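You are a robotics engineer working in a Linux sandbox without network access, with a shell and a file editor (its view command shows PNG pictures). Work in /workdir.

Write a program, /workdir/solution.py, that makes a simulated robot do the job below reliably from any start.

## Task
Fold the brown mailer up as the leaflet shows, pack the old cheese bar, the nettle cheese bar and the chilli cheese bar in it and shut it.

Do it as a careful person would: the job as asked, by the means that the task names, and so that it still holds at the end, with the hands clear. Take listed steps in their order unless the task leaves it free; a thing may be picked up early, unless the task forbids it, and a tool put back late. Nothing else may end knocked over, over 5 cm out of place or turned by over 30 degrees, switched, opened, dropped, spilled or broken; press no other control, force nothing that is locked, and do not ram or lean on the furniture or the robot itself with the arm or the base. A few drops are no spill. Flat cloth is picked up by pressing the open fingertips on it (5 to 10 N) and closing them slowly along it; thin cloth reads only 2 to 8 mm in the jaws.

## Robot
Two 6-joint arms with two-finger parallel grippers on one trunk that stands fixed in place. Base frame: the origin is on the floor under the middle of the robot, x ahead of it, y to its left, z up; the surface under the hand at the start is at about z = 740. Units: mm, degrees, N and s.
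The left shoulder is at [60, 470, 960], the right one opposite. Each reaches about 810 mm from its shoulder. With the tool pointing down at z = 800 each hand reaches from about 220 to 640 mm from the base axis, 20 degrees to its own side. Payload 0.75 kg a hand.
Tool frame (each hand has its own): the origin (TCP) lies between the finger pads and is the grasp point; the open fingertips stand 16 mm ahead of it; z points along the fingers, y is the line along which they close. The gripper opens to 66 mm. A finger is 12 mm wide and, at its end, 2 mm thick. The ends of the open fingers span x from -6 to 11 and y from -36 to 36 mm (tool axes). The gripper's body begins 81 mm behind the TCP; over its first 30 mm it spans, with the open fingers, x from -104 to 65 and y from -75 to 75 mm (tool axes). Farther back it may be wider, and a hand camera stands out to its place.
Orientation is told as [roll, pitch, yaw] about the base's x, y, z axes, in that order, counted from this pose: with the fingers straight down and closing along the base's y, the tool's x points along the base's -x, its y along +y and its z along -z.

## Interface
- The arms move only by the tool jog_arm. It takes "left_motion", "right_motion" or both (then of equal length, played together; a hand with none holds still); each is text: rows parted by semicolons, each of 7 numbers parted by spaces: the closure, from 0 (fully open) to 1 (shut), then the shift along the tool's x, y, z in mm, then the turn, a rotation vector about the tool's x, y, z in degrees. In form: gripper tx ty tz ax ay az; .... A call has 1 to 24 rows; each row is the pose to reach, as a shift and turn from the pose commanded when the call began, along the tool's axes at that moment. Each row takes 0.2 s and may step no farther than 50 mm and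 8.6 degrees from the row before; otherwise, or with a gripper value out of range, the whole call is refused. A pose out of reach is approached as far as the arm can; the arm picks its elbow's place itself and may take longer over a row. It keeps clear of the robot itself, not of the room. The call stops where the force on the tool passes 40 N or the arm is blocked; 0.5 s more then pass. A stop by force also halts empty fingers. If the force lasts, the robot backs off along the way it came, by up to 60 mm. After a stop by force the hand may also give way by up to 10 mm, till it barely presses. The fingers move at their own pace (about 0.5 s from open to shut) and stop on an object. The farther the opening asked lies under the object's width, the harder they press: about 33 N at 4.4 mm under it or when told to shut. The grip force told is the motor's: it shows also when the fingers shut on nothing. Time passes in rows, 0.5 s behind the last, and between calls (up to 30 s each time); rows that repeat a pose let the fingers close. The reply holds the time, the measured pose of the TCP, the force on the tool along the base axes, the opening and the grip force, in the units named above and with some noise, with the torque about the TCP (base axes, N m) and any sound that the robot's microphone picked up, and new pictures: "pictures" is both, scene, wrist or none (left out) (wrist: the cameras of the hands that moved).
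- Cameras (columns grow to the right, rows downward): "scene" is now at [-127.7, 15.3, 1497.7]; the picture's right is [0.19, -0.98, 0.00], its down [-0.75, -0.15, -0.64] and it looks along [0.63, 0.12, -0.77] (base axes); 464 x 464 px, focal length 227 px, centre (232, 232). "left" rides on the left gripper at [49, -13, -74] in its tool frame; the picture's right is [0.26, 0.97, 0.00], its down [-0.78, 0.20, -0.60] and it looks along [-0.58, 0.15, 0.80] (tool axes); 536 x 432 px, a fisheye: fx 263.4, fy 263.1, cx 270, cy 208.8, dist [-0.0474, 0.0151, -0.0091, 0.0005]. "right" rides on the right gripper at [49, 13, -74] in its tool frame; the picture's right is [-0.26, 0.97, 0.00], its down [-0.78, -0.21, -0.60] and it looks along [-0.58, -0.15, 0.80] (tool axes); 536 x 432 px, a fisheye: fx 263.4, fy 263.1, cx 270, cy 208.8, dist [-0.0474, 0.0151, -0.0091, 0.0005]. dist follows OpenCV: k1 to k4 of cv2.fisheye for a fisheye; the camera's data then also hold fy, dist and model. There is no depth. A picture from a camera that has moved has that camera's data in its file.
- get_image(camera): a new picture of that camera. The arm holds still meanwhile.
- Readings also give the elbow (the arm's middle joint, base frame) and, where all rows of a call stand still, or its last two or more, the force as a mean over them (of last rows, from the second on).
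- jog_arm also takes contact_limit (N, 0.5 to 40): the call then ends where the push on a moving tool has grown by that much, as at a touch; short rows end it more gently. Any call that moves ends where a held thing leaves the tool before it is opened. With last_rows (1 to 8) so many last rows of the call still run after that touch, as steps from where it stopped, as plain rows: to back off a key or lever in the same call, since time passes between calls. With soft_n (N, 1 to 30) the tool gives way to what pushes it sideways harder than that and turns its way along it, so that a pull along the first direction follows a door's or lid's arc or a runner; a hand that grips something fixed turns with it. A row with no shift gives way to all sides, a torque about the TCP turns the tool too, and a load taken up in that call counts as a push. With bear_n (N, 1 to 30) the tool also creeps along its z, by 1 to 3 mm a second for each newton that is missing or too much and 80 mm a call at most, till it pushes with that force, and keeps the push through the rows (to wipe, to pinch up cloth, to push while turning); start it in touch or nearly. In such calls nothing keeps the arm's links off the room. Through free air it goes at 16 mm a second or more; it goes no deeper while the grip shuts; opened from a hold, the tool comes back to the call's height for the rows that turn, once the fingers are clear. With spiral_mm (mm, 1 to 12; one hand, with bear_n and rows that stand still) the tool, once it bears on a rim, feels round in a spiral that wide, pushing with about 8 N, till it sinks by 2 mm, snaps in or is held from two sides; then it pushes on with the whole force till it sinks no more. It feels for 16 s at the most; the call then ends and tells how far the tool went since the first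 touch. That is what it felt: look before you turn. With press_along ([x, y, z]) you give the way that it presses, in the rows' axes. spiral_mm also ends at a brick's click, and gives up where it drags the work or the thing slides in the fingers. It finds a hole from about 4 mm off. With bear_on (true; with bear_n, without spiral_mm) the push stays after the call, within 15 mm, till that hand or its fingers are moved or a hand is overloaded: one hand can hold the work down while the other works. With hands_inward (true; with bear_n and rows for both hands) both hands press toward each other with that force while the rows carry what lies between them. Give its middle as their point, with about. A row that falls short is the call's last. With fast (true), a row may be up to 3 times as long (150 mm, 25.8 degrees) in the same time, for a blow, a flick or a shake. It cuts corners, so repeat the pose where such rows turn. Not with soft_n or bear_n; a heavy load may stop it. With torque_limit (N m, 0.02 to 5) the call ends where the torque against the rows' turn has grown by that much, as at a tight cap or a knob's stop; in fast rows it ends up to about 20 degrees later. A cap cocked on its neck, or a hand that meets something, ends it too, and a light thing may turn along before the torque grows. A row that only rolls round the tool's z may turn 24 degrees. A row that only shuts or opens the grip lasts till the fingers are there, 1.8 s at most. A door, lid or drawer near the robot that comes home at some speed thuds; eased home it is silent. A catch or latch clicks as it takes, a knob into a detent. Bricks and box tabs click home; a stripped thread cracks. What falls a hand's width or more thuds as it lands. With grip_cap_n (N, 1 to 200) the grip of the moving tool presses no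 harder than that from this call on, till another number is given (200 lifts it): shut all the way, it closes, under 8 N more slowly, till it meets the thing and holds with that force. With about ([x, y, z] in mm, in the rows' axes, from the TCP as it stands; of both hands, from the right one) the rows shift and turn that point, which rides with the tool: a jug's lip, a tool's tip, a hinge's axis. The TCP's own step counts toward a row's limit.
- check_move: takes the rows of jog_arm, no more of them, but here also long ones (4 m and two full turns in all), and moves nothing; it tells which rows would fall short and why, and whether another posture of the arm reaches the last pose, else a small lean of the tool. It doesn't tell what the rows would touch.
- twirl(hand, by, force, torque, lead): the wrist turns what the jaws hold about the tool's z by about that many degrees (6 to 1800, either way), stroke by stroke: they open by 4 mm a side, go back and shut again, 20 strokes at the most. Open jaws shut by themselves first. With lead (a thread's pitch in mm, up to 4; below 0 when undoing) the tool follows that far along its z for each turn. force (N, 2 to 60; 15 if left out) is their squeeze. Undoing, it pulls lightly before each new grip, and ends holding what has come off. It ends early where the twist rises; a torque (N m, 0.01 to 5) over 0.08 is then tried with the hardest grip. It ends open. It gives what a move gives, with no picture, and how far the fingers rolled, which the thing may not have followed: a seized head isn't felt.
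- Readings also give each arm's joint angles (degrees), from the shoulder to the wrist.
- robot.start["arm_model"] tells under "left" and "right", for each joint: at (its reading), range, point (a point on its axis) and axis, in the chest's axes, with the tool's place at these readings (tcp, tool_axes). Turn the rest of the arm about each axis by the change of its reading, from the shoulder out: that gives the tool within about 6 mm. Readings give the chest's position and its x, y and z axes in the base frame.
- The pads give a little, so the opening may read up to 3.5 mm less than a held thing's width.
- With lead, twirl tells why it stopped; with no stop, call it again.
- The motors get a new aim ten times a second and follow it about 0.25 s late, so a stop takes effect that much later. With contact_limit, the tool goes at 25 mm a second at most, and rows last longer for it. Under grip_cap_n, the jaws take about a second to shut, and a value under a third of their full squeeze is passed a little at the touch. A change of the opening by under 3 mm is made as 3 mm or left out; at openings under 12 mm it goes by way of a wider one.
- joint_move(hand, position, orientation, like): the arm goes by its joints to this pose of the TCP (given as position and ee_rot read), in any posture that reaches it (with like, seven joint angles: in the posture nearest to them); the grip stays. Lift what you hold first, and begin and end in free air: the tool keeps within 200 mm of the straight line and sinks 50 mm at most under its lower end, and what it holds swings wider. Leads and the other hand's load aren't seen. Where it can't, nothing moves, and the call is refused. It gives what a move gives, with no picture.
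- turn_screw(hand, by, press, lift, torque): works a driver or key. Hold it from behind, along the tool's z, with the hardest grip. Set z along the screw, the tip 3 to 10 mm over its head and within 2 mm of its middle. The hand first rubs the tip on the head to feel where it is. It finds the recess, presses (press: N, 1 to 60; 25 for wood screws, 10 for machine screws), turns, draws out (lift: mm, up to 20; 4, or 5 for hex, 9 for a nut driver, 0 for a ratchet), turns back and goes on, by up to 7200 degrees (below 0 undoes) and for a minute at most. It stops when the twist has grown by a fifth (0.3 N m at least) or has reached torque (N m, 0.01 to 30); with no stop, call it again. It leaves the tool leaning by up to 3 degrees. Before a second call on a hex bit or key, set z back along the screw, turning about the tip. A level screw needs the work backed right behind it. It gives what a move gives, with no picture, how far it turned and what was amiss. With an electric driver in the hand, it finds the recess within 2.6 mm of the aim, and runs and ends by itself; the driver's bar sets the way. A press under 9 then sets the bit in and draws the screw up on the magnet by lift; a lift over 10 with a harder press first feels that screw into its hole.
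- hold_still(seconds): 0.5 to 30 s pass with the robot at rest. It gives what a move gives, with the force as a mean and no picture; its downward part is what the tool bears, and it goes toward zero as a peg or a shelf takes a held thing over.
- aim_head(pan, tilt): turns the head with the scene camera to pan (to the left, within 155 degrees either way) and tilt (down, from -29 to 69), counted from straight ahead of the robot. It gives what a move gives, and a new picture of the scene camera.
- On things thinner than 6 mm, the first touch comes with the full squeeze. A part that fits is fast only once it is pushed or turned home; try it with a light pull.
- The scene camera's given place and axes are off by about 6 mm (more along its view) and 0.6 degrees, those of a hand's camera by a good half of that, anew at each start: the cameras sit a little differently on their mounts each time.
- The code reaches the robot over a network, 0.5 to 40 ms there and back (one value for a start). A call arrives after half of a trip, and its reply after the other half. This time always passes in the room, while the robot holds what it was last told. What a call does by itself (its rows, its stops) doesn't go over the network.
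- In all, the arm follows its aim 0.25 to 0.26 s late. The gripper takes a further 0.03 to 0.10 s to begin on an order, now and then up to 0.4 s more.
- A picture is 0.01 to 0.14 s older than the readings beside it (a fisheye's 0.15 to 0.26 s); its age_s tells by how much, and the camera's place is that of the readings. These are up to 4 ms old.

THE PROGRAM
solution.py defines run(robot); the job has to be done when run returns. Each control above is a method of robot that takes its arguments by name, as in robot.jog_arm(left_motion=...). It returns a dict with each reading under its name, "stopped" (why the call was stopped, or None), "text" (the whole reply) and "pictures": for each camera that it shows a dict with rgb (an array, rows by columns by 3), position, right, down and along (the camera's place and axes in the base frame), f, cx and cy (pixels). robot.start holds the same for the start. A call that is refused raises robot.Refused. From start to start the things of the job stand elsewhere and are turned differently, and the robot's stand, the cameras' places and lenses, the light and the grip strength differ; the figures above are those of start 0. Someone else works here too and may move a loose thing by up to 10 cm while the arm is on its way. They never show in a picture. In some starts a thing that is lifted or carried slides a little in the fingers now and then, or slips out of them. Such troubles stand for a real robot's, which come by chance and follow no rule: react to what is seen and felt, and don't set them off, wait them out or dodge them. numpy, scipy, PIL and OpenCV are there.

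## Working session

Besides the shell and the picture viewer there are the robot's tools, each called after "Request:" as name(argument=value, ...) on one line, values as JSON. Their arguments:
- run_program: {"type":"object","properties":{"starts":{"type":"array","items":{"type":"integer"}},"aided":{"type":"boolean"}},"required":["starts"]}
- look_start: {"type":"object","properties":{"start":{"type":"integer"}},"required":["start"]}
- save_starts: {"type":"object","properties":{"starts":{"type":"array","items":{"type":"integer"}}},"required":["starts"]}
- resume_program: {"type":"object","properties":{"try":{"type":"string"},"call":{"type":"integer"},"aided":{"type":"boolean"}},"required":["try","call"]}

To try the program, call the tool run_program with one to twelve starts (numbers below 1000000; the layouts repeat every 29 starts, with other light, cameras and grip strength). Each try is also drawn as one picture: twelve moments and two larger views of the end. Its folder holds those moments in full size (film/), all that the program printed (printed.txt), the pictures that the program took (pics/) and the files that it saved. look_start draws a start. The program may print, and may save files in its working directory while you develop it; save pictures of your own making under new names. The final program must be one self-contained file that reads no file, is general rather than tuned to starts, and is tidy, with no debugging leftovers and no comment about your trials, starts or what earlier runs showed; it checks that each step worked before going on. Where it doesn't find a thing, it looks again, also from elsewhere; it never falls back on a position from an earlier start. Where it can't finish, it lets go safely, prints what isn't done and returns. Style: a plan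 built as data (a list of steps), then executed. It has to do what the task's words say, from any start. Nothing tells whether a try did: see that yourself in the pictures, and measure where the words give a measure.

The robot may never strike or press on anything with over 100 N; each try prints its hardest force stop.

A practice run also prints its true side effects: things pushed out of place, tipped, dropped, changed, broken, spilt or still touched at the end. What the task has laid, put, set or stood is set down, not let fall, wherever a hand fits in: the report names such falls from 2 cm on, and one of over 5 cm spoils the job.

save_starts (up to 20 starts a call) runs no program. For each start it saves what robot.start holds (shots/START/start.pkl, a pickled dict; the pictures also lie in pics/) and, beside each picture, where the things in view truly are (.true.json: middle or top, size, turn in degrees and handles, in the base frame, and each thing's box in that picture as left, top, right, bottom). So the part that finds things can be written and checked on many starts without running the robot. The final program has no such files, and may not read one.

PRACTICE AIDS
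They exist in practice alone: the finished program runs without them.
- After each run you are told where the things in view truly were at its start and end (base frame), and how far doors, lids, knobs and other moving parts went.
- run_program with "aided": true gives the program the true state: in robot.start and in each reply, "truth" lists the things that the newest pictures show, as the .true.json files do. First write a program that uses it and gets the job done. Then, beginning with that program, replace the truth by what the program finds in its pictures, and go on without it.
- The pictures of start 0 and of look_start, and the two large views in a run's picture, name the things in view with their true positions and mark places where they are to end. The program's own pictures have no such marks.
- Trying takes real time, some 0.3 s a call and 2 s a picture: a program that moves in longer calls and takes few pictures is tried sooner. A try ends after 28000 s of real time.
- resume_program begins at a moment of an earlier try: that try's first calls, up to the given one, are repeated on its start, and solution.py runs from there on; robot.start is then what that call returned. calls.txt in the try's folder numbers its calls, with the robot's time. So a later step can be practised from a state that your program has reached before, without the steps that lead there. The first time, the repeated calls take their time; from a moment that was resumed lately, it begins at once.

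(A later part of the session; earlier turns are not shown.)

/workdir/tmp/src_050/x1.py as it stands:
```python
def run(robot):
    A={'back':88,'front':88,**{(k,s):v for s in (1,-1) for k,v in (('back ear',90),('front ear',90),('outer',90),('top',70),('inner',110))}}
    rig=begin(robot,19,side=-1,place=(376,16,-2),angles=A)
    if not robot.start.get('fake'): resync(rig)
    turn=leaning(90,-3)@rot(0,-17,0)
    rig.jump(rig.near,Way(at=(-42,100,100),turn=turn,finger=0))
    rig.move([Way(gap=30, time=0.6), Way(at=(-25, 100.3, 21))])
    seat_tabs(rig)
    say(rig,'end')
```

```bash
cd /workdir; cat src/c_model.py src/e_fold.py
```

```text
# ---------------------------------------------------------------- the mailer

CARD = 3.0
WALL_X, LID_X, TUCK_X = 59.0, 118.2, 232.7
EAR_Y, OUTER_Y, TOP_Y, INNER_Y, WING_Y = 100.0, 103.3, 162.3, 169.1, 92.0


@dataclass
class Panel:
    parent: object
    hinge: np.ndarray       # a point of the crease in the flat blank
    axis: np.ndarray        # folding up turns the panel about this
    outline: np.ndarray     # corners in the flat blank


def build_panels():
    """The panels of the blank by name; those of one side are named (part, side)."""
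    def panel(parent, x, y, axis, outline):
        return Panel(parent, vec(x, y, CARD / 2), vec(*axis), np.array(outline, float))

    def both_halves(half):
        return half + [(x, -y) for x, y in reversed(half)]

    ear = [(62.5, 100), (117, 100), (115, 130), (101, 156), (67, 156), (63, 152)]
    wing = [(122, 92), (227.4, 92), (209.5, 142), (170, 142), (160, 137), (150, 131), (141, 124), (133, 116.5),
            (127, 108.5), (123.5, 101)]
    tuck = [(TUCK_X, 87.5), (266, 87.5), (273.5, 86), (280, 82), (284, 75.5), (285.5, 68)]
    panels = {
        'floor': panel(None, 0, 0, (0, 0, 0), both_halves([(-WALL_X, OUTER_Y), (WALL_X, OUTER_Y)])),
        'front': panel('floor', -WALL_X, 0, (0, 1, 0), both_halves([(-WALL_X, EAR_Y), (-119, EAR_Y), (-119, 12), (-109, 4)])),
        'back': panel('floor', WALL_X, 0, (0, -1, 0), both_halves([(WALL_X, EAR_Y), (LID_X, EAR_Y)])),
        'lid': panel('back', LID_X, 0, (0, -1, 0), both_halves([(LID_X, WING_Y), (TUCK_X, WING_Y)])),
        'tuck': panel('lid', TUCK_X, 0, (0, -1, 0), both_halves(tuck)),
    }
    for side in (1, -1):
        for name, parent, y, outline in (
                ('front ear', 'front', EAR_Y, [(-x, y) for x, y in ear]),
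                ('back ear', 'back', EAR_Y, ear),
                ('wing', 'lid', WING_Y, wing),
                ('outer', 'floor', OUTER_Y, [(-61, OUTER_Y), (61, OUTER_Y), (61, TOP_Y), (-61, TOP_Y)]),
                ('top', ('outer', side), TOP_Y, [(-58, TOP_Y), (58, TOP_Y), (58, INNER_Y), (-58, INNER_Y)]),
                ('inner', ('top', side), INNER_Y, [(-58, INNER_Y), (58, INNER_Y), (54.5, 227.6), (-54.5, 227.6)])):
            panels[name, side] = panel(parent, 0, side * y, (side, 0, 0), [(x, side * y) for x, y in outline])
    return panels


PANELS = build_panels()


def folded(angles):
    """For each panel the rotation and shift that take it from the flat blank to its folded place."""
    poses = {None: (np.eye(3), np.zeros(3))}
    for name, panel in PANELS.items():
        turn, shift = poses[panel.parent]
        bend = rot(*panel.axis * angles.get(name, 0))
        poses[name] = (turn @ bend, shift + turn @ (panel.hinge - bend @ panel.hinge))
    return poses


def on(name, angles, x, y, z=CARD / 2):
    """Where a point of the flat blank is when the creases have these angles."""
    turn, shift = folded(angles)[name]
    return turn @ vec(x, y, z) + shift


def spread(outline, step=9):
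    """Points all over a flat shape and along its edges."""
    corners = np.array(outline, np.float32)
    grid = itertools.product(*(np.arange(low + step / 2, high, step) for low, high in zip(corners.min(0), corners.max(0))))
    inside = [point for point in grid if cv2.pointPolygonTest(corners, tuple(map(float, point)), False) > 0]
    rim = [point for a, b in zip(corners, np.roll(corners, 1, 0)) for point in np.linspace(a, b, 2 + int(np.linalg.norm(a - b) / step))]
    return np.array(inside + rim, float)


def lifted(points, z):
    return np.column_stack([points, np.full(len(points), z)])


def placed(points, place):
    """Points of a frame on the table, in the base frame."""
    return points @ rot(0, 0, place[2]).T + (place[0], place[1], TABLE)


def rectangle(length, width):
    return np.array([(1, 1), (-1, 1), (-1, -1), (1, -1)]) * (length / 2, width / 2)


BAR = vec(90, 46, 18)
BAR_POINTS = lifted(spread(rectangle(*BAR[:2])), BAR[2])
PANEL_POINTS = {name: lifted(spread(panel.outline), CARD / 2) for name, panel in PANELS.items()}
BASE_POINTS = np.array([(x, y, 833) for x in (185, 160, 130) for y in range(-600, 601, 12)], float)


@dataclass
class Scene:
    """What is known of the things on the table."""
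    place: object = None                            # the mailer's x, y and yaw
    angles: dict = field(default_factory=dict)      # how far its creases are bent
    bars: dict = field(default_factory=dict)        # x, y and yaw of each bar that lies about
    leaflet: np.ndarray = field(default_factory=lambda: np.zeros((0, 3)))

    def mailer_points(self):
        poses = folded(self.angles)
        return placed(np.concatenate([PANEL_POINTS[name] @ poses[name][0].T + poses[name][1] for name in PANELS]), self.place)

    def points(self):
        return np.concatenate([self.mailer_points(), self.leaflet, BASE_POINTS] + [placed(BAR_POINTS, bar) for bar in self.bars.values()])


# ---------------------------------------------------------------- folding

def ready(rig, hand, turn, then=(), x=-30):
    """Turn a hand the way it is needed, out on its own side where there is room for that."""
    rig.jump(hand, Way(at=(x, 270 if hand is rig.near else -270, 120), turn=turn, finger=0), then)


def hold_floor(rig, x=-8, y=-42, turn=leaning(-110, 19, 180), gap=0, force=24):
    """Bring the far hand over the floor panel, and return the way points that press on it."""
    spot = vec(x, y, CARD)
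    ready(rig, rig.far, rot(0, 0, -25) @ turn)
    return [Way(at=spot + (-12, -30, 90), turn=turn, gap=gap, speed=150), Way(at=spot + (0, 0, 9), speed=120), Way(at=spot, speed=25),
            Way(push=(0, 0, -force))]


def let_floor_go():
    return [Way(push=(0, 0, 0)), Way(by=(0, -4, 15)), Way(by=(-12, -26, 75), speed=150),
            Way(at=(-30, -270, 120), turn=leaning(-110, 16, 155), speed=150)]


def pinch_up(rig, crease, toward, yaw, length, angle, grip=13, back=0):
    """Bend a flat flap up a little: one finger presses by its crease, the other takes its edge along."""
    spot = vec(*crease, CARD) - 3.5 * vec(cos(toward), sin(toward), 0)
    finger = -1 if cos(yaw + 90 - toward) > 0 else 1
    level, tipped = (leaning(toward, lean) @ DOWN @ leaning(180, back, yaw) for lean in (2, -angle))
    ready(rig, rig.near, level, [Way(at=spot, turn=tipped, finger=finger)])
    rig.move([Way(at=spot + (0, 0, 75), finger=finger, gap=OPEN, speed=150)])
    for _ in range(3):
        rig.move([Way(at=spot + (0, 0, 25), turn=level, speed=120), Way(at=spot + (0, 0, 6)), Way(at=spot, speed=20),
                  Way(push=(0, 0, -11 - grip), time=0.4)])
        rig.move([Way(gap=length + 1, grip=length - 9), Way()], grip_cap_n=grip)
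        say(rig, 'pinch')
        rig.move([Way(turn=tipped, time=angle / 9)])
        held = rig.opening(rig.near) > length - 7
        if held:
            rig.wait(4)
        say(rig, 'lifted')
        rig.move([Way(gap=OPEN, push=(0, 0, -6), time=0.4), Way(push=(0, 0, 0), time=0.4), Way(by=(0, 0, 25))], grip_cap_n=200)
        if held:
            return
    raise Trouble('a flap would not come up')


def ear_grip(wall, ear, slant):
    """Tool axes with the pads flat on the left back ear and the fingers slanting toward its lower edge."""
    turn = folded({'back': wall, ('back ear', 1): ear})['back ear', 1][0]
    return turn @ aimed(vec(-sin(slant), -cos(slant), 0), vec(-cos(slant), sin(slant), 0))


def on_ear(wall, ear, z=CARD / 2):
    return on(('back ear', 1), {'back': wall, ('back ear', 1): ear}, 87, 126, z)


def slide(rig, start, goal):
    """Drag the flat blank over the table with a fingertip on each back ear."""
    ways = {}
    for hand, sign in ((rig.near, 1), (rig.far, -1)):
        spot, turn = vec(85, sign * 120, CARD), leaning(sign * 115, 25, sign * 30)
        (origin, axes), (new_origin, new_axes) = rig.frame(start), rig.frame(goal)
        shift = axes.T @ (new_origin + new_axes @ spot - origin) - spot
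        push = 8 * shift / max(np.linalg.norm(shift), 10) + (0, 0, -13)
        rig.jump(hand, Way(at=spot + (0, sign * 20, 70), turn=turn, finger=0))
        ways[sign] = [Way(at=spot + (0, 0, 8), gap=0, time=0.8), Way(at=spot, time=0.4), Way(push=(0, 0, -13), time=0.4),
                      Way(push=push), Way(at=spot, turn=turn, place=goal, time=0.6 + np.abs(goal - start).max() / 50),
                      Way(time=0.4), Way(push=(0, 0, 0), time=0.6), Way(by=(0, sign * 30, 70), gap=OPEN, time=0.6)]
    rig.move(ways[1], ways[-1])
    say(rig, 'slid')


def raise_back(rig, goal):
    slant = 40

    def roll(wall, ear, press, **more):
        return Way(at=on_ear(wall, ear), turn=ear_grip(wall, ear, slant), finger=0, push=(0, 0, -press), **more)

    pinch_up(rig, (87, EAR_Y), 90, 0, 55, 34, grip=8)
    rig.move([Way(by=(0, 60, 80), speed=150)])
    scoop = [Way(at=(94, 114, 4), speed=50), Way(at=on_ear(0, 48, -0.5), turn=ear_grip(0, 48, slant))]
    up = [roll(25, 36, 0), roll(50, 12, 2), roll(72, -12, 3), roll(76, -5, 2)]
    rig.jump(rig.near, Way(at=(96, 175, 60), turn=ear_grip(0, 40, 0), finger=1), scoop + up + [roll(147, -21, 0, place=goal)])
    rig.move([Way(at=(96, 168, 12)), Way(at=(96, 162, 4), speed=40)], hold_floor(rig, -20, 0, leaning(-90, 30, 90), 36))
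    rig.move(scoop + [Way(gap=CARD, grip=0, time=1.2), Way(time=0.2)])
    say(rig, 'clamped')
    rig.move(up)
    say(rig, 'up')
    drag = unit(rig.axes.T @ vec(*goal[:2] - rig.origin[:2], 0)) * 9 + (0, 0, -11)
    rig.move([Way(time=0.6), roll(76, -5, 2, place=goal, time=2.4), Way(time=0.6)],
             [Way(push=drag, time=0.6), Way(at=(-20, 0, CARD), turn=leaning(-90, 30, 90), place=goal, time=2.4),
              Way(push=(0, 0, -10), time=0.6)])
    rig.use(goal, rig.side)
    say(rig, 'moved')
    rig.move(far=let_floor_go())
    say(rig, 'free')
    rig.move([roll(100, -5, 0), roll(120, -7, 2), roll(135, -13, 4), roll(147, -21, 6)])
    rig.wait(9)
    say(rig, 'dwell')
    rig.move([roll(130, -10, 0), roll(110, 0, 0), roll(93, 5, 0)])
    say(rig, 'back')
    rig.move([Way(gap=30, time=1.0), Way(by=-60 * ear_grip(90, 0, slant)[:, 2]), Way(by=(0, 40, 50))], pictures='both')
    say(rig, 'off')


def raise_front(rig):
    def hook(wall, force=0, off=0):
        turn = rot(-min(25, wall / 3), 0, 0) @ leaning(180, 12, 90)
        edge = on('front', {'front': wall}, -119, 35, -off) + 10 * turn[:, 2]
        face = on('front', {'front': wall}, -WALL_X - 49, 35, -off)
        return Way(at=edge if wall < 75 else face, turn=turn, finger=1, gap=np.interp(wall, (75, 120), (OPEN, 45)),
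                   push=force * vec(sin(wall), 0, cos(wall)) + (np.interp(wall, (12, 20, 45, 70), (0, 5, 5, 0)), 0, 0), speed=40)

    pinch_up(rig, (-WALL_X, 35), 180, 90, 60, 27)
    start = hook(12)
    rig.move([Way(at=start.at + (-12, 0, 25), turn=start.turn, finger=1)])
    rig.move([Way(at=(start.at[0] - 9, 35, 2.5), speed=40)], hold_floor(rig, 28, -36, leaning(-149, 22, 180), 0))
    say(rig, 'held', rig.far)
    rig.move([Way(at=(start.at[0], 35, 2.5), speed=25)] + [hook(wall, wall / 24) for wall in (20, 30, 45, 60)])
    say(rig, 'w60')
    rig.move([hook(wall, wall / 24) for wall in (74, 90, 105, 120, 135, 146)])
    say(rig, 'over')
    rig.wait(9)
    say(rig, 'dwell')
    rig.move([hook(wall, (wall - 85) / 12) for wall in (130, 115, 100, 85)] + [hook(85, 0, 10)])
    say(rig, 'back')
    rig.move([Way(by=(-10, 20, 60)), Way(by=(0, 120, 30), speed=150)], let_floor_go(), pictures='both')
    say(rig, 'off')


EAR_POKES = {'back': ((98, 114), (48, 51), (91, 120), (26, 26), (43, 43)),
             'front': ((86, 70), (33, 31), (76, 76), (28, 28), (39, 39))}


def fold_ear(rig, wall, wall_angle, over=152):
    sign = 1 if wall == 'back' else -1

    def poke(ear, force=0):
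        toward, lean, yaw, out, along = (np.interp(ear, (30, 150), pair) for pair in EAR_POKES[wall])
        angles = {wall: wall_angle, (wall + ear_, 1): ear}
        spot = on((wall + ear_, 1), angles, sign * (WALL_X + out), EAR_Y + along, -3)
        return Way(at=spot, turn=leaning(toward, lean, yaw), finger=0, gap=0, speed=60,
                   push=force * folded(angles)[wall + ear_, 1][0][:, 2])

    ear_ = ' ear'
    start = poke(-22)
    sweep = [poke(ear, ear / 70) for ear in np.linspace(0, over, 9)]
    ready(rig, rig.near, start.turn, sweep, x=start.at[0])
    rig.move([Way(at=start.at + (0, 40, 30), gap=0, speed=150), start] + sweep)
    say(rig, 'over')
    rig.wait(8)
    rig.move([poke(ear) for ear in (130, 110, 90, 72)] + [Way(by=(0, 80, 75), speed=120)])
    say(rig, 'off')


def stand_walls(rig):
    """Push the front and back walls upright from outside, since folding the ears leaves them leaning."""
    rig.move([Way(at=(-92, 135, 75), turn=leaning(85, 46, 90), finger=0, gap=0, speed=150), Way(at=(-92, 78, 47), speed=120),
              Way(at=(-70, 78, 47), speed=50), Way(time=0.6), Way(at=(-82, 78, 47), speed=20), Way(at=(-90, 140, 85), speed=150)])
    say(rig, 'front')
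    rig.move([Way(at=(-20, 190, 100), speed=150), Way(at=(115, 170, 90), turn=leaning(85, 50, 90), speed=150),
              Way(at=(115, 114, 80), speed=120), Way(at=(57, 114, 84), speed=50), Way(time=0.6)])
    say(rig, 'back')
    rig.move([Way(at=(85, 114, 82), speed=25), Way(at=(85, 190, 110), speed=150)])
    say(rig, 'off')


def side_angles(outer, top, inner):
    return {('outer', 1): outer, ('top', 1): top, ('inner', 1): inner}


def roll_side(rig):
    x = -25

    def hook(angles, lean, yaw, overlap, force, gap=0):
        slope = max(sum(angles), 100 - lean)
        edge = on(('inner', 1), side_angles(*angles), np.interp(yaw, (0, 90), (x, -12)), 227.6, 0)
        return Way(at=edge - overlap * vec(0, cos(slope), sin(slope)) + (2 + yaw / 30) * vec(0, cos(lean), -sin(lean)),
                   turn=leaning(90, lean, yaw), finger=-1, gap=gap, push=(0, -force, 0), speed=50)

    def straddle(lean, y, z, press, clear=-0.5):
        skew, back = np.interp(lean, (0, 12, 22, 32, 50), (0, 15, 24, 24, 6)), np.interp(lean, (0, 12, 22, 32), (17, 21, 16, 0))
        turn = leaning(90, lean) @ rot(0, 0, -skew) @ rot(0, -back, 0)
        gap = (OUTER_Y + CARD / 2 + clear + 5 * abs(turn[1, 0]) - y) / turn[1, 1]
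        return Way(at=(x, y, z), turn=turn, finger=-1, gap=gap, push=(0, -1.5, -press), speed=40, time=0.6)

    pinch_up(rig, (-8, INNER_Y), 90, 180, 58.5, 30, back=5)
    rig.move([Way(by=(0, 90, 70), speed=150)])
    start = hook((0, 0, 13), 40, 90, 5, 0)
    curl = [hook((5, 3, 20), 40, 90, 8, 3), hook((12, 11, 30), 40, 90, 12, 3), hook((28, 10, 27), 42, 90, 20, 2),
            hook((48, 9, 26), 46, 60, 26, 2), hook((68, 8, 24), 50, 20, 32, 2), hook((84, 7, 22), 52, 0, 40, 2, 30)]
    bend = [straddle(52, 91, 78, 3, 4), straddle(52, 86, 70, 6), straddle(52, 84, 59, 7), straddle(52, 83, 53, 7)]
    down = [straddle(40, 78, 42, 4), straddle(25, 74, 30, 3), straddle(10, 72, 20, 2), straddle(-3, 73, 19, 1)]
    rig.jump(rig.near, Way(at=start.at + (0, 40, 70), turn=start.turn, finger=0), curl + bend + down)
    rig.move([Way(at=start.at + (0, 14, 20), gap=0), Way(at=(*start.at[:2] + (0, 10), 5), speed=40)], hold_floor(rig))
    rig.move([Way(at=(*start.at[:2], 5), speed=25)])
    rig.move(curl + bend)
    say(rig, 'bent'); say(rig, 'far', rig.far)
    rig.wait(3)
    rig.move(far=let_floor_go())
    rig.move(down)
    seat_tabs(rig)


def seat_tabs(rig):
    """With the fingers astride a rolled wall: squeeze its tabs over their slots, let them in and press them home."""
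    astride, ridge = leaning(90, -3) @ rot(0, -17, 0), vec(-24, 97, 63)
    for _ in range(3):
        rig.sounds.clear()
        rig.move([Way(at=(-25, 100.3, 21), turn=astride, finger=0, gap=9, grip=0, push=(0, 0, 0), time=1.4), Way()], grip_cap_n=200)
        foot(rig, 'shut')
        rig.move([Way(time=0.6), Way(at=(-23, 100.3, 12), push=(0, 0, -3), time=1.2), Way(time=0.6)], grip_cap_n=3)
        foot(rig, 'light')
        rig.move([Way(gap=30, push=(0, 0, 0), time=0.6), Way(time=0.4), Way(by=(-17, 0, 75))], grip_cap_n=200)
        foot(rig, 'open')
        rig.jump(rig.near, Way(at=ridge + (0, 10, 30), turn=leaning(90, 4, 90)))
        rig.move([Way(at=ridge + (0, 0, 12), gap=0, time=0.8), Way(at=ridge, speed=25), Way(push=(0, 0, -25), time=1.0), Way(time=0.6),
                  Way(push=(0, 0, 0), time=0.5), Way(by=(0, 0, 25))])
        foot(rig, 'pressed')
        if any('click' in sound for sound in rig.sounds):
            return rig.move([Way(by=(0, 120, 40), speed=150)])
        rig.jump(rig.near, Way(at=(-42, 100, 90), turn=astride))
        rig.move([Way(gap=30, time=0.6), Way(at=(-25, 100.3, 21))])
    raise Trouble('the tabs did not click into their slots')
```

```bash
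cd /workdir; cat src/f_pack.py src/g_close.py src/dev.py src/x1.py
```

```text
# ---------------------------------------------------------------- the bars

BAR_GRIP = 5        # N; soft food keeps a dent from about 7 N on
GRIP_HEIGHT = 6     # of the fingertips over what the bar lies on


def grasp(lean, yaw):
    """Where the fingertips go and how the tool is turned, in the frame of a bar."""
    return vec(7 * np.tan(np.radians(lean)), 0, GRIP_HEIGHT), leaning(180, lean, yaw)


def plan_grasp(rig, bar, leans):
    """The best way to take a bar: (hand, the frame that the grasp is meant in, lean, yaw), or None."""
    best = (0, None)
    for hand in rig.hands.values():
        points = rig.obstacles(hand)
        for end, skew, (yaw, lean) in itertools.product((0, 180), (0, -10, 10, -20, 20), leans):
            place = bar + (0, 0, end + skew)
            rig.use(place, hand.side)
            at, turn = grasp(lean, yaw)
            aims = [rig.target(hand.aim, Way(at=at + (0, 0, z), turn=turn, finger=0, gap=OPEN)) for z in (70, 35, 0)]
            q = rig.posture(hand, aims)
            if q is None:
                continue
            stretch = max(np.linalg.norm(aim.tcp - HAND * aim.tool[:, 2] - SHOULDER[hand.side]) for aim in aims)
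            free = min(clearance(aim.tcp, aim.tool, OPEN, points) for aim in aims)
            if stretch < 594 and free > 2 and abs(q[5]) > 14:
                score = 200 + 2 * min(free, 15) - 1.5 * abs(skew) - 0.3 * lean - 0.3 * max(stretch - 540, 0) + min(room(q), 15) - 10 * (q[5] < 0)
                best = max(best, (score, (hand, place, lean, yaw)), key=lambda rated: rated[0])
    return best[1]


def take(rig, hand, place, lean, yaw):
    """Grip a bar across its width and lift it."""
    rig.use(place, hand.side)
    at, turn = grasp(lean, yaw)
    down = [Way(at=at + (0, 0, 25), gap=OPEN, time=0.6), Way(at=at, speed=40)]
    rig.jump(hand, Way(at=at + (0, 0, 70), turn=turn, finger=0), down)
    rig.move(down)
    rig.move([Way(gap=BAR[1], grip=0, time=0.6), Way(time=1.4)], grip_cap_n=BAR_GRIP)
    say(rig, 'grip')
    if abs(rig.opening(hand) - BAR[1]) > 5:
        raise Trouble('the fingers missed the bar')
    hand.loaded = True
    rig.move([Way(by=(0, 0, 15), speed=40), Way(by=(0, 0, 55))], carrying=True)


def put_in(rig, lean, yaw, y):
    """Set the held bar down on the floor of the box, and push it on if its place is near a wall."""
    at, turn = grasp(lean, yaw)
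    at = at + (4, np.clip(y, -34, 34), CARD)
    down = [Way(at=at + (0, 0, 80), speed=120), Way(at=at + (0, 0, 12)), Way(at=at - (0, 0, 1), speed=20), Way(time=0.4)]
    rig.jump(rig.near, Way(at=(at[0] - 10, 190, at[2] + 85), turn=turn), down)
    rig.move(down, carrying=True)
    say(rig, 'down')
    rig.near.loaded = False
    rig.move([Way(gap=BAR[1] + 8, time=0.6), Way(time=0.4), Way(by=(0, 0, 24), speed=50)], grip_cap_n=200)
    if abs(y) > 34:
        way = np.sign(y)
        rig.move([Way(at=(at[0], way * 34 - way * 40, at[2] + 24), gap=0, time=0.8), Way(by=(0, 0, -22)),
                  Way(at=(at[0], y - way * (BAR[1] / 2 + 7), at[2] + 2), speed=30), Way(time=0.4), Way(by=(0, -way * 6, 20))])
    rig.move([Way(at=(at[0] - 15, 0, 100)), Way(at=(at[0] - 25, 200, 120), speed=150)])
    say(rig, 'off')


# ---------------------------------------------------------------- the lid

def hold_side(rig):
    """Grip the far side wall with the far hand."""
    turn = leaning(180, 15, 180)
    spot = vec(-37, -100, 42)
    ways = [Way(at=spot + (-8, 0, 30), gap=34, time=0.6), Way(at=spot), Way(gap=9, grip=0, time=1.0), Way(push=(0, 0, -8))]
    rig.jump(rig.far, Way(at=spot + (-20, -20, 50), turn=turn, finger=0), ways)
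    rig.move(far=ways)


def let_side_go(rig):
    rig.move(far=[Way(gap=34, push=(0, 0, 0), time=0.6), Way(time=0.4), Way(by=(-12, 0, 40)), Way(by=(-5, -150, 40), speed=150)])


def crease(rig, flap, spot, axes, angle, dwell):
    """Grip a flap of the lid by its faces and roll it round its crease, which leaves the lid upright."""
    def roll(bend, out=0):
        angles = {**rig.scene.angles, flap: bend}
        angles['lid'] = angles.get('lid', 0) + bend / 30
        turn = folded(angles)[flap][0] @ axes
        return Way(at=on(flap, angles, *spot) - out * turn[:, 2], turn=turn, finger=0)

    start, rest = rig.scene.angles.get(flap, 0), 0.58 * angle - 4
    bend = [roll(step) for step in np.linspace(start, angle, 6)]
    rig.jump(rig.near, roll(start, 60), bend)
    rig.move([Way(gap=46, time=0.6), bend[0], Way(gap=CARD, grip=0, time=1.0), Way()])
    say(rig, 'clamp')
    rig.move(bend[1:] + [Way(time=dwell)])
    say(rig, 'bent')
    rig.move([roll((angle + rest) / 2), roll(rest), Way(gap=36, time=0.6), roll(rest, 55)])
    say(rig, 'off')
    rig.scene.angles[flap] = rest


def crease_tuck(rig):
    crease(rig, 'tuck', (TUCK_X + 20, 66), aimed(vec(-cos(65), -sin(65), 0), vec(sin(65), -cos(65), 0)), 112, 3)


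def crease_wing(rig):
    crease(rig, ('wing', 1), (175, WING_Y + 22), aimed(vec(-cos(64), -sin(64), 0), vec(-1, 0, 0)), 82, 0.4)


def squeeze_wing(rig, over):
    """Take the wing on round its crease with the front finger, the other one backing the lid."""
    turn = leaning(90, 62, -90)

    def poke(wing, force=0):
        angles = {**rig.scene.angles, ('wing', 1): wing}
        at = on(('wing', 1), angles, 172, WING_Y + 36, -1)
        axes, shift = folded(angles)['lid']
        gap = min((at - shift) @ axes[:, 2] + np.interp(wing, (90, 120), (14, 0)), OPEN) if wing > 60 else 50
        return Way(at=at + (np.interp(wing, (50, 80, 110), (0, -5, 0)), 0, 0), turn=turn, finger=-1, gap=gap, push=(0, -force, 0), speed=50)

    start = poke(rig.scene.angles['wing', 1] - 12)
    ways = [poke(wing, np.interp(wing, (50, 90, 150), (0, 3, 2))) for wing in np.linspace(55, over, 6)]
    rig.move([Way(at=start.at + (0, 50, 15), turn=turn, finger=-1, gap=50), start])
    for way in ways:
        rig.move([way]); say(rig, 'w')
    rig.wait(8)
    rig.move([poke(wing) for wing in (130, 110, 90, 75)] + [Way(by=(0, 70, 30))])
    say(rig, 'off')


def close_lid(rig):
    """Bend the tuck in with the front finger while the other one takes the lid down, then press the lid home."""
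    def wedge(lid, tuck, pitch=None, slack=0, force=0):
        angles = {**rig.scene.angles, 'lid': lid, 'tuck': tuck}
        rear, front = on('lid', angles, TUCK_X - 28, 18, 0), on('tuck', angles, TUCK_X + 33, 18, 0)
        chord = front - rear
        if pitch is None:
            pitch = np.degrees(np.arctan2(chord[2], -chord[0]))
        return Way(at=front, turn=rot(0, pitch, 0) @ leaning(90, 50, 90), finger=1, gap=np.linalg.norm(chord) + slack,
                   push=force * unit(vec(WALL_X, 18, 60) - front), speed=40)

    def press(lid, x, lean, gap, force):
        return Way(at=on('lid', {**rig.scene.angles, 'lid': lid}, x, 18, 0), turn=leaning(90, lean, 90), finger=-1, gap=gap,
                   push=(0, 0, -force), speed=30)

    start = wedge(0, rig.scene.angles['tuck'], 30, 5)
    ways = [wedge(3, 80, 28, 4, 2), wedge(6, 100, 25, 2, 3), wedge(12, 116, None, 0, 3)]
    ways += [wedge(lid, 116, None, 0, 2) for lid in (25, 40, 52, 62, 72)]
    home = [press(74, TUCK_X - 28, 40, 56, 3), press(89, TUCK_X - 24, 25, 56, 6), press(90, TUCK_X - 24, 25, 56, 16)]
    rig.jump(rig.near, Way(at=start.at + (0, 25, 40), turn=start.turn, finger=1), ways + home)
    rig.move([Way(gap=start.gap, time=0.6), start])
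    for way in ways + home:
        rig.move([way]); say(rig, 'l')
    rig.wait(8)
    rig.move([Way(push=(0, 0, 0), time=0.6), Way(by=(0, 0, 25), speed=25), Way(by=(0, 150, 60), speed=150)], pictures='both')
    say(rig, 'off')
# ---- development aids
import pickle, sys
np.set_printoptions(precision=1, suppress=True, linewidth=200)
TN={'front wall':'front','back wall':'back','lid':'lid','tuck':'tuck','tuck flap':'tuck','lid tuck':'tuck'}
for _s,_n in ((1,'left'),(-1,'right')):
    for _a,_b in (('front ear','front ear'),('back ear','back ear'),('lid wing','wing'),('outer wall','outer'),('wall top','top'),('inner wall','inner')): TN[_n+' '+_a]=(_b,_s)
def things(r):
    t=r.get('truth',[]); return t.get('things',[]) if isinstance(t,dict) else t
def short(k): return k[0] if isinstance(k,str) else 'LR'[k[1]<0]+''.join(w[0] for w in k[0].split())
def truth_state(r):
    place=None; ang={}
    for t in things(r):
        if t['name']=='brown mailer': place=(t['centre'][0],t['centre'][1],t['yaw']+90,t['centre'][2],t['tilt'])
        elif 'now' in t: ang[TN.get(t['name'][13:],t['name'])]=t['now']
    return place,ang
def truth(r):
    p,a=truth_state(r)
    return ('M%d,%d y%d z%d t%d '%p if p else '')+' '.join(sorted('%s=%.0f'%(short(k),v) for k,v in a.items() if abs(v)>1.5))
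SEEN={}
def say(rig,tag,hand=None):
    hand=hand or rig.near; want=rig.axes.T@(hand.aim.tip-rig.origin); I=lambda v:','.join('%.0f'%x for x in v)
    p,a=truth_state(rig.reply); new=[]
    if p and np.abs(vec(*p)-SEEN.get('M',0)).max()>1.4: SEEN['M']=vec(*p); new.append('M%d,%d y%d z%d t%d'%p)
    for k,v in a.items():
        if abs(v-SEEN.get(k,0))>1.4: SEEN[k]=v; new.append('%s=%.0f'%(short(k),v))
    print('%.0f'%rig.reply['time_s'],tag,I(want),'e'+I(rig.tip(hand)-want),'F'+I(rig.axes.T@rig.reply[hand.name+'_wrist_force']),'op%.0f'%rig.opening(hand),*sorted(new),*rig.sounds); rig.sounds.clear()
def onwall(rig):
    p,a=truth_state(rig.reply)
    if not p: return
    A=side_angles(*[a.get((k,rig.side),0) for k in ('outer','top','inner')]); R,t=folded(A)['inner',1]; q=R.T@(rig.tip(rig.near)-t)
    print('      (%.0f,%.0f,%.0f) L%.0f off%.0f'%(*A.values(),q[1]-INNER_Y,q[2]))
def load_cal(rig,start):
    for h in rig.hands.values():
        h.errors=np.array(CAL[start][h.name][:17]); h.settle(rig.reply)
def resync(rig,up=0):
    for h in rig.hands.values():
        rig.jump(h,Way(by=(0,0,up)))
CAL={0: {'left': [4.4, 2.643, 2.583, -0.138, 0.531, 0.221, -0.452, -0.331, 0.334, 1.763, 0.679, -0.225, -0.948, 0.254, 0.249, 0.119, 0.012, -0.875, 0.319, 6.774, -0.062, -0.026, -0.319], 'right': [-0.889, 0.668, 3.574, -0.301, 0.269, 0.252, 0.514, 0.008, 0.061, -1.721, -1.622, 1.266, -0.775, 0.254, -0.487, 0.071, 0.003, 3.469, 2.195, -1.043, 0.025, -0.082, 0.269]}, 19: {'left': [-1.367, -0.338, 2.196, -0.058, 0.414, 0.055, -0.112, 0.173, -0.43, 0.436, -0.444, 5.434, -0.72, 0.261, -0.512, 0.133, 0.18, 0.148, -1.1, -1.126, 0.008, 0.157, -0.114], 'right': [8.313, -1.715, 2.891, -0.13, 1.053, -0.004, -0.009, -0.804, -0.114, 0.097, 2.141, -0.525, -0.991, 0.021, 0.122, -0.025, -0.344, -1.521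, 2.411, -4.498, -0.034, -0.108, 0.086]}}
for _s in CAL.values():
    for _v in _s.values(): _v[2]-=3
np.set_printoptions(suppress=True)
def begin(robot,start,side=1,place=None,angles=None):
    rig=Rig(robot,Scene()); load_cal(rig,start)
    if place is None:
        place=truth_state(robot.start)[0][:3]
    rig.use(place,side); rig.scene.place=vec(*place); rig.scene.angles=dict(angles or {})
    if robot.start.get('fake'): FAKE.place=place; FAKE.angles=angles or {}
    return rig
def locate(rig,side,place,**ang):
    if rig.robot.start.get('fake'): FAKE.place=place; FAKE.angles.update(ang); a=FAKE.angles
    else: p,a=truth_state(rig.reply); place=p[:3] if p else place; a={**ang,**a}
    rig.use(place,side); rig.scene.place=vec(*place); rig.scene.angles.update(a); return a

def foot(rig,tag=''):
    p,a=truth_state(rig.reply)
    if not p: return
    v=[a.get((k,rig.side),0) for k in ('outer','top','inner')]; q=on(('inner',1),side_angles(*v),0,229)
    print('  ',tag,'(%.1f,%.1f,%.1f) foot %.1f,%.1f op%.1f ff%.0f'%(*v,q[1],q[2],rig.opening(rig.near),rig.reply[rig.near.name+'_finger_force']),'F',np.round(rig.reply[rig.near.name+'_wrist_force']))
def run(robot):
    A={'back':89,'front':89,'tuck':60,**{(k,s):v for s in (1,-1) for k,v in (('back ear',90),('front ear',90),('outer',90),('top',88),('inner',92),('wing',92))}}
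    P=(382,22,-2)
    rig=begin(robot,19,side=1,place=P,angles=A); sc=rig.scene; fake=robot.start.get('fake')
    if not fake: resync(rig)
    else: rig.jump(rig.far,Way(at=(23,-174,145),turn=leaning(-90,62,90),finger=0))
    rig.jump(rig.far,Way(at=(0,-250,145)))
    close_lid(rig); rig.wait(10); say(rig,'later'); print(truth(rig.reply))
```

```bash
cd /workdir; ls runs/064_start19 runs/064_start19/film; cat runs/064_start19/printed.txt; cat dry.py; cat tmp/x1_pack.py; cat src/x2.py
```

```text
runs/064_start19:
calls.txt
film
film.png
pics
printed.txt
solution.py

runs/064_start19/film:
00_563s.png
01_594s.png
02_594s.png
03_632s.png
04_632s.png
05_667s.png
06_667s.png
07_703s.png
08_703s.png
09_733s.png
10_733s.png
11_744s.png
709 l 24,18,181 e5,1,-1 F12,-5,-1 op53 Lbe=90 Lfe=90 Li=92 Lo=90 Lt=87 Lw=93 M382,22 y-2 z741 t0 Rt=86 Rw=91 b=91 l=9 t=60
710 l 18,18,168 e7,1,3 F9,-5,3 op44 f=89 l=18
710 l 11,18,154 e9,4,5 F9,-2,3 op36 M374,24 y0 z741 t0 l=20
712 l -9,18,141 e9,4,4 F8,-5,0 op35 l=34
713 l -27,18,120 e7,2,3 F7,-5,-2 op35 l=52
715 l -38,18,101 e6,2,4 F2,-2,4 op35 l=65
716 l -43,18,83 e6,1,4 F1,0,5 op35 l=76
717 l -46,18,65 e6,0,8 F0,1,8 op35 l=86 t=50
719 l -22,18,87 e-3,0,-2 F-6,4,3 op56 M369,27 y2 z741 t0 f=91 l=72 t=54
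720 l -30,18,65 e0,2,0 F-6,7,9 op56 l=86 t=51
721 l -30,18,64 e1,2,1 F-3,7,24 op55 t=44
733 off -30,168,149 e-1,-1,1 F4,-3,-2 op56 Ri=93 Ro=90 l=54 t=52
744 later -30,168,149 e-3,0,1 F3,-2,-2 op56
M370,27 y2 z741 t0 Lbe=90 Lfe=90 Li=92 Lo=90 Lt=87 Lw=93 Ri=93 Ro=90 Rt=86 l=54 t=52
"""offline dry run: python3 dry.py [draw rows...]  (runs solution.py against a kinematic robot, prints clearances)"""
import sys, pickle, numpy as np, cv2, itertools
from scipy.spatial import ConvexHull
G={}; exec(open('solution.py').read(),G); globals().update({k:v for k,v in G.items() if not k.startswith('__')})
def box(x,y,z): return np.array(list(itertools.product(x,y,z)),float)
def parts(gap):
    f=np.array([(10,0,16),(-1,0,16),(10,2.5,16),(-1,2.5,16),(19,25,-34),(19,3,-34),(-18,25,-34),(-18,3,-34),(22,28,-72),(22,4,-72),(-24,4,-75),(-24,28,-75)],float)+[0,gap/2,0]
    return {'f+':f,'f-':f*[1,-1,1],'rail':box((-25,25),(-75,75),(-81,-100)),'motor':box((-45,35),(-35,35),(-81,-140)),'d405':box((-104,-60),(-21,21),(-92,-135)),'fish':box((35,65),(-28,28),(-70,-105)),'wrist':box((-28,28),(-28,28),(-140,-220))}
def cloud(v,step=6):
    h=ConvexHull(v); P=[]
    for a,b in {tuple(sorted((s[i],s[(i+1)%3]))) for s in h.simplices for i in range(3)}: P.append(np.linspace(v[a],v[b],int(np.linalg.norm(v[a]-v[b])/step)+2))
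    return np.concatenate(P),h.equations
_c={}
def solids(gap):
    g=round(gap)
    if g not in _c: _c[g]={k:cloud(v) for k,v in parts(g).items()}
    return _c[g]
PP={}
for n,p in PANELS.items():
    o=p.outline; X,Y=np.meshgrid(np.arange(o[:,0].min(),o[:,0].max(),3.),np.arange(o[:,1].min(),o[:,1].max(),3.))
    P=[q for q in zip(X.ravel(),Y.ravel()) if cv2.pointPolygonTest(o.astype(np.float32),q,False)>=0]+[tuple(q) for a,b in zip(o,np.roll(o,1,0)) for q in np.linspace(a,b,20)]
    PP[n]=np.c_[np.array(P),np.full(len(P),1.5)]
def sd(P,eq): return (P@eq[:,:3].T+eq[:,3]).max(1).min()
BASE=cloud(box((-100,185),(-600,600),(790,833)),1e9)[1]
class Fake:
    class Refused(Exception): pass
    def __init__(s,start):
        s.start=pickle.load(open('shots/%d/start.pkl'%start,'rb')); s.t=0; s.start['fake']=True; s.q={}; s.gap={}; s.place=(0,0,0); s.angles={}; s.snaps=[]; s.worst={}; s.rig=None; s.lim={}
        for n in ('left','right'): s.q[n]=np.array(s.start[n+'_joint angles']); s.gap[n]=66.
    def reply(s):
        r={'stopped':None,'time_s':s.t,'pictures':{},'fake':True}
        for n,sd_ in (('left',1),('right',-1)):
            p,R=chain(sd_,s.q[n])[:2]; r.update({n+'_position':p.tolist(),n+'_ee_rot':Rotation.from_matrix(R@DOWN).as_euler('xyz',degrees=True).tolist(),n+'_joint angles':s.q[n].tolist(),n+'_opening':round(s.rig.hands[sd_].aim.gap,1) if s.rig else 66,n+'_wrist_force':[0,0,0],n+'_finger_force':0})
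        return r
    def check(s,aims):
        pose={h:(a.tcp,a.tool,a.gap) for h,a in aims.items()}; F=folded(s.angles); B=rot(0,0,s.place[2]); o=vec(*s.place[:2],740); s.snaps.append((pose,dict(s.angles),s.place))
        def note(k,v): s.worst[k]=min(s.worst.get(k,99),v)
        for h,(p,R,g) in pose.items():
            for k,(P,eq) in solids(g).items():
                W=P@R.T+p; nm=h.name[0]+'.'+k
                note(nm+'/table',(W[P[:,2]<8][:,2]).min()-740); note(nm+'/base',sd(W,BASE))
                for n in PANELS:
                    Q=((PP[n]@F[n][0].T+F[n][1])@B.T+o-p)@R; note(nm+'/'+(short(n) if n not in('floor',) else 'fl'),sd(Q,eq)-1.5)
                if h.side>0:
                    p2,R2,g2=pose[s.rig.hands[-1]]
                    for k2,(P2,eq2) in solids(g2).items(): note(nm+'/r.'+k2,min(sd((W-p2)@R2,eq2),sd((P2@R2.T+p2-p)@R,eq)))
    def report(s,tag):
        print('   %-10s t=%.0f #%d'%(tag,s.t,len(s.snaps)-1),' '.join('%s:%.0f'%(k,v) for k,v in sorted(s.worst.items(),key=lambda x:x[1]) if v<(2 if '.f+' in k[:4] or '.f-' in k[:4] else 12) and not (k[2]=='f' and k[3] in '+-' and v>-2.5 and '/r.' not in k))[:230],'|',' '.join('%s reach%.0f q4[%.0f,%.0f] q5[%.0f,%.0f] q6[%.0f,%.0f]'%(n[0],max(np.linalg.norm(chain(1,q)[3][4]-SHOULDER[1]) for q in Q),*[f(np.array(Q)[:,j]) for j in (4,5,6) for f in (min,max)]) for n,Q in s.lim.items())); s.worst={}; s.lim={}
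    def joint_move(s,hand,position,orientation,like):
        h=s.rig.hands[1 if hand=='left' else -1]; q0=s.q[hand]; q1=np.array(like)
        for t in np.linspace(0,1,9)[1:]:
            aims={x:x.aim for x in s.rig.hands.values()}; aims[h]=Aim(*h.true_pose(q0+(q1-q0)*t),gap=h.aim.gap); s.check(aims)
        s.t+=.8+np.abs(q1-q0).max()/60; s.q[hand]=q1; return s.reply()
    def jog_arm(s,**k):
        for n in ('left','right'):
            if n+'_motion' in k:
                rows=np.array([[float(x) for x in r.split()] for r in k[n+'_motion'].split(';')]); d=np.diff(np.vstack([np.zeros(7),rows]),axis=0)
                st=[np.linalg.norm(rotvec(rot(*a[4:]).T@rot(*b[4:]))) for a,b in zip(np.vstack([np.zeros(7),rows]),rows)]
                if np.linalg.norm(d[:,1:4],axis=1).max()>50 or max(st)>8.6: print('   REFUSED step',np.linalg.norm(d[:,1:4],axis=1).max(),max(st))
                s.q[n]=s.rig.hands[1 if n=='left' else -1].q
        s.t+=len(rows)*.2+.5; return s.reply()
    def hold_still(s,seconds): s.t+=seconds; return s.reply()
    def get_image(s,camera): return s.reply()
fake=Fake(19)
_move=Rig.move; _init=Rig.__init__
def init(self,robot,scene): _init(self,robot,scene); fake.rig=self
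def move(self,near=(),far=(),**o):
    paths={h:self.path(h.aim,w) for h,w in ((self.near,near),(self.far,far)) if w}; n=max(map(len,paths.values()))
    for i in range(n):
        aims={h:h.aim for h in self.hands.values()}; aims.update({h:p[min(i,len(p)-1)] for h,p in paths.items()})
        if i%2==1 or i==n-1: fake.check(aims)
    for h,p in paths.items():
        q=h.q
        for a in p:
            op=h.readings_for(a.tcp,a.tool)
            if op: q2=nearest(op,q); q=q+wrap(q2-q); fake.lim.setdefault(h.name,[]).append(q)
    _move(self,near,far,**o)
Rig.__init__=init; Rig.move=move
def say_(rig,tag,hand=None):
    fake.report(tag); fake.angles.update(G.get('EXPECT',{}).get(tag,{}))
G['say']=say_; G['FAKE']=fake
def draw(idx):
    out=[]
    for i in idx:
        pose,ang,place=fake.snaps[i]; F=folded(ang); B=rot(0,0,place[2]); o=vec(*place[:2],740); row=[]
        for V,c0 in ((np.array([[0,-1,0],[-1,0,0],[0,0,1.]]),(260,260)),(np.array([[0,-1,0],[0,0,-1],[-1,0,0.]]),(260,380)),(np.array([[1,0,0],[0,0,-1],[0,-1,0.]]),(200,380))):
            im=np.full((400,480,3),255,np.uint8); pr=lambda P:((((P-o)@V.T)[:,:2]+c0)*8).astype(np.int32)
            for n,p in PANELS.items(): cv2.polylines(im,[pr((np.c_[p.outline,np.full(len(p.outline),1.5)]@F[n][0].T+F[n][1])@B.T+o)],True,(30,100,170),1,cv2.LINE_AA,3)
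            for h,(p,R,g) in pose.items():
                for k,v in parts(g).items(): cv2.polylines(im,[cv2.convexHull(pr(v@R.T+p))],True,(200,0,0) if h.side>0 else (0,130,0),1,cv2.LINE_AA,3)
            cv2.polylines(im,[cv2.convexHull(pr(box((-100,185),(-600,600),(790,833))))],True,(180,180,180),1,8,3); cv2.putText(im,str(i),(5,15),0,.5,(0,0,0)); row.append(im)
        out.append(np.hstack(row))
    cv2.imwrite('tmp/a.png',np.vstack(out))
try: G['run'](fake)
except Trouble as e: fake.report('TROUBLE'); print(e)
if len(sys.argv)>1: draw([int(x) for x in sys.argv[1:]])
def run(robot):
    A={'back':86,'front':86,**{(k,s):v for s in (1,-1) for k,v in (('back ear',90),('front ear',90),('outer',90),('top',88),('inner',92))}}
    P=(377,20,-2)
    rig=begin(robot,19,side=1,place=P,angles=A); sc=rig.scene
    sc.bars={'old':vec(411,369,-141),'nettle':vec(654,180,-92),'chilli':vec(436,-393,121)}
    if not robot.start.get('fake'): resync(rig)
    LE=[(180,l) for l in (16,22,28)]+[(0,28)]
    for name,y in (('old',-58),('nettle',58),('chilli',0)):
        bar=sc.bars.pop(name)
        g=plan_grasp(rig,bar,LE)
        if g is None:
            g=plan_grasp(rig,bar,[(y_,l) for y_ in (0,180) for l in (34,40,46)]); print(name,'far',g[0].name,g[1:])
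            take(rig,*g); at,turn=grasp(*g[2:]); bar=vec(500,300,g[1][2]); rig.use(bar,g[0].side)
            rig.jump(g[0],Way(at=at+(0,0,70),turn=turn)); rig.move([Way(at=at+(0,0,10)),Way(at=at-(0,0,1),speed=20),Way(time=.4)],carrying=True); g[0].loaded=False
            rig.move([Way(gap=OPEN,time=.6),Way(time=.4),Way(by=(0,0,60))],grip_cap_n=200); say(rig,'moved')
            g=plan_grasp(rig,bar,LE)
        print(name,g[0].name,g[1:])
        take(rig,*g); locate(rig,g[0].side,P); put_in(rig,*g[2:],y*g[0].side)
def run(robot):
    rig=begin(robot,19,side=1,place=(370,39,-5)); rig.use((0,0,0),1)
    L,R=rig.near,rig.far
    rig.jump(L,Way(at=(380,200,200),turn=leaning(0,0,0),finger=0))
    out=[]
    for yaw in (0,90):
        rig.jump(L,Way(at=(380,200,200),turn=leaning(0,0,yaw),finger=0))
        rig.jump(R,Way(at=(380,-10,230),turn=leaning(-90,55,90),finger=0))
        r=robot.get_image(camera='right'); out.append((r['pictures']['right'],L.true_pose(L.joints(rig.reply)),R.true_pose(R.joints(rig.reply)),chain(-1,R.joints(rig.reply))[:2]))
    pickle.dump(out,open('hand.pkl','wb'))
```

View /workdir/start0/pics/000_scene.png

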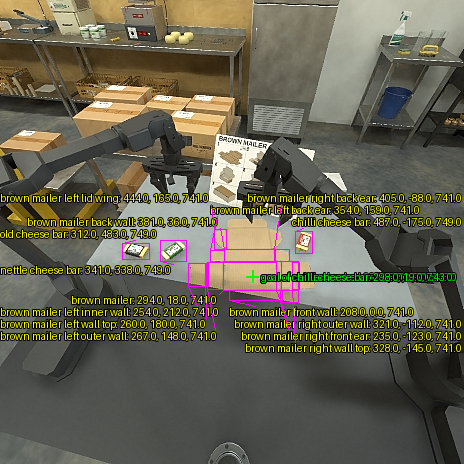

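```bash
cd /workdir; grep -l overbend_tuck runs/*/solution.py; f=$(grep -l overbend_tuck runs/*/solution.py | tail -1); sed -n '/^def overbend_tuck/,/^def /p' $f; for d in $(grep -l overbend_tuck runs/*/solution.py); do echo $d; head -30 $(dirname $d)/printed.txt | cut -c1-170; done | tail -70
```

```text
runs/051_start19/solution.py
runs/052_start19/solution.py
runs/053_start19/solution.py
runs/054_start19/solution.py
runs/055_start19/solution.py
runs/056_start19/solution.py
runs/057_start19/solution.py
runs/058_start19/solution.py
runs/059_start19/solution.py
runs/060_start19/solution.py
runs/061_start19/solution.py
runs/062_start19/solution.py
def overbend_tuck(rig, over):
    turn = leaning(90, 35, 90)
    ways = curl(rig, 'tuck', (TUCK_X + 36, 20), turn, np.linspace(70, over, 6), 3)
    rig.jump(rig.near, Way(at=ways[0].at + (0, 30, 45), turn=turn, finger=1), ways)
    rig.move([Way(gap=ways[0].gap, time=0.6)] + ways)
    say(rig, 'over')
    rig.wait(8)
    rig.move(ways[-2:0:-1] + [Way(by=(0, 30, 50))])
    say(rig, 'off')


def hold_front(rig):
647 w 36,123,118 e8,6,-2 F9,-0,-4 op50 Rw=13 l=6
648 w 27,115,117 e10,10,-2 F9,-0,-5 op50 M383,30 y2 z744 t3 Rw=20
649 w 22,105,117 e13,13,-1 F10,-0,-4 op50 M383,30 y2 z746 t4 Rw=23
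650 w 22,93,119 e15,12,2 F-3,7,4 op50 M383,30 y2 z747 t6 Rw=21 f=90 l=8
651 w 26,81,120 e17,12,2 F-4,7,3 op40
652 w 31,70,120 e16,12,2 F-4,7,4 op31 Rw=23
652 w 39,62,120 e13,10,2 F-5,6,4 op23 l=6
668 off 22,175,147 e-1,0,-1 F6,-2,-5 op49 M380,23 y-1 z741 t0 Rw=9 l=0
677 over 50,20,141 e3,-3,10 F-6,4,6 op11 t=163
688 off 24,50,228 e-0,-0,-3 F2,-2,-3 op49 t=94
runs/060_start19/solution.py
589 clamp 62,66,195 e0,-1,1 F-4,2,1 op2 Lbe=90 Lfe=90 Li=91 Lo=90 Lt=88 M379,21 y-2 z743 t2 Ri=92 b=89 f=88 l=-2
592 bent 107,66,160 e-4,-5,5 F-1,-0,5 op2 M381,19 y-3 z741 t0 b=84 l=-21 t=98
599 off 57,129,206 e-0,-1,0 F7,-4,-4 op36 Ro=90 Rt=87 b=89
Traceback (most recent call last):
  File "solution.py", line 984, in run
    fold_wing(rig,152); let_front_go(rig)
    ~~~~~~~~~^^^^^^^^^
  File "solution.py", line 889, in fold_wing
    turn = rot(0, -rig.scene.angles['lid'], 0) @ leaning(90, 62, 90)
                   ~~~~~~~~~~~~~~~~^^^^^^^
KeyError: 'lid'
runs/061_start19/solution.py
606 w 79,129,117 e-0,-0,-1 F11,-2,-5 op50 Lbe=90 Lfe=90 Li=91 Lo=90 Lt=88 M381,19 y-3 z742 t1 Ri=92 Ro=90 Rt=87 b=89 f=87
606 w 60,128,120 e3,1,-0 F12,-2,-4 op49 Lw=6 M381,19 y-3 z744 t2
607 w 48,123,121 e7,6,-1 F10,-1,-4 op49 Lw=12 b=91 f=88
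608 w 38,114,122 e8,8,-0 F11,-0,-4 op49 Lw=18 M381,20 y-3 z746 t4 l=-2
609 w 34,103,124 e9,10,-1 F9,1,-4 op49 M381,20 y-3 z747 t6 f=90 l=0
610 w 35,91,126 e10,11,0 F-4,6,1 op49 Lw=20
611 w 40,79,126 e9,8,2 F-5,5,4 op39 l=2
612 w 46,69,125 e9,8,1 F-6,5,3 op30 t=55
613 w 55,61,122 e7,6,2 F-6,5,2 op20 Lw=15
624 off 34,173,154 e1,-0,-0 F8,-2,-4 op49 Lw=7 M381,21 y-2 z745 t4 f=88
642 w 79,129,117 e0,0,-2 F9,-3,-4 op50 M379,20 y-2 z743 t1 Rbe=90
643 w 60,128,120 e2,1,-2 F9,-4,-5 op50 Rw=4
644 w 48,123,121 e7,6,-2 F10,-2,-5 op50 Rw=9
645 w 38,114,122 e9,8,-2 F10,-0,-5 op50 M379,20 y-2 z745 t3 Rw=15 l=4
646 w 34,103,124 e10,8,-2 F1,3,-4 op50 Rw=18 l=6
647 w 35,91,126 e10,8,1 F-4,6,4 op50 M379,20 y-2 z746 t5 f=90
648 w 40,79,126 e10,6,2 F-4,6,4 op38
649 w 46,69,125 e9,6,2 F-5,7,4 op30 Rw=17
650 w 55,61,122 e7,5,2 F-6,5,3 op21 Rw=12
661 off 34,173,154 e-0,-1,-2 F7,-3,-5 op48 M379,18 y-3 z745 t3 Rw=6 f=88 l=1
665 end 34,173,154 e-1,-1,-2 F6,-3,-4 op48 M378,18 y-3 z741 t0
runs/062_start19/solution.py
605 w 74,128,107 e1,0,-1 F11,-1,-5 op50 Lbe=90 Lfe=90 Li=91 Lo=90 Lt=88 Lw=2 M381,19 y-3 z743 t1 Rfe=90 Ri=92 Rt=87 b=89 f=87
606 w 45,127,109 e1,0,1 F12,-1,-4 op49 Lw=16 M381,19 y-3 z746 t4 b=91 f=89
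608 w 36,122,112 e1,1,-1 F10,2,-5 op49 Lw=29
608 w 32,113,114 e3,4,-1 F11,2,-4 op49 Lw=33 M381,20 y-3 z748 t6
609 w 33,103,115 e6,4,3 F-5,6,3 op49 f=90
610 w 36,91,115 e10,7,3 F-4,8,3 op49 Lw=24
611 w 38,79,115 e11,6,2 F-3,6,3 op37 Lw=21 l=3
612 w 44,69,114 e11,9,2 F-6,6,3 op29 l=2
613 w 53,61,112 e8,7,2 F-6,5,2 op20 t=55
624 off 38,174,145 e0,-0,-0 F8,-2,-4 op48 Lw=14 M379,23 y-1 z745 t3 f=88
642 w 74,128,107 e-0,-0,-3 F10,-3,-7 op50 M378,23 y-1 z743 t1 Rbe=90 Ro=90
644 w 45,127,109 e0,-1,-1 F10,-3,-6 op49 M378,22 y-1 z746 t5 Rw=13 f=90
645 w 36,122,112 e4,2,-1 F11,-0,-5 op49 M378,22 y-1 z748 t6 Rw=16 l=6
646 w 32,113,114 e6,5,-2 F8,3,-4 op49 Rw=20
646 w 33,103,115 e8,3,2 F-2,7,4 op49 Rw=17 l=8
647 w 36,91,115 e8,4,4 F-3,7,4 op49
648 w 38,79,115 e10,4,4 F-5,7,4 op37 Rw=20
649 w 44,69,114 e11,6,3 F-5,6,4 op30 Rw=18
650 w 53,61,112 e8,6,1 F-4,6,3 op21 M378,22 y-1 z746 t5 Rw=14 l=6
662 off 38,174,145 e0,1,-2 F8,-3,-5 op48 M377,19 y-3 z745 t3 Rw=7 f=88
665 end 38,174,145 e-0,1,-2 F6,-3,-4 op48 M376,19 y-3 z741 t0
```

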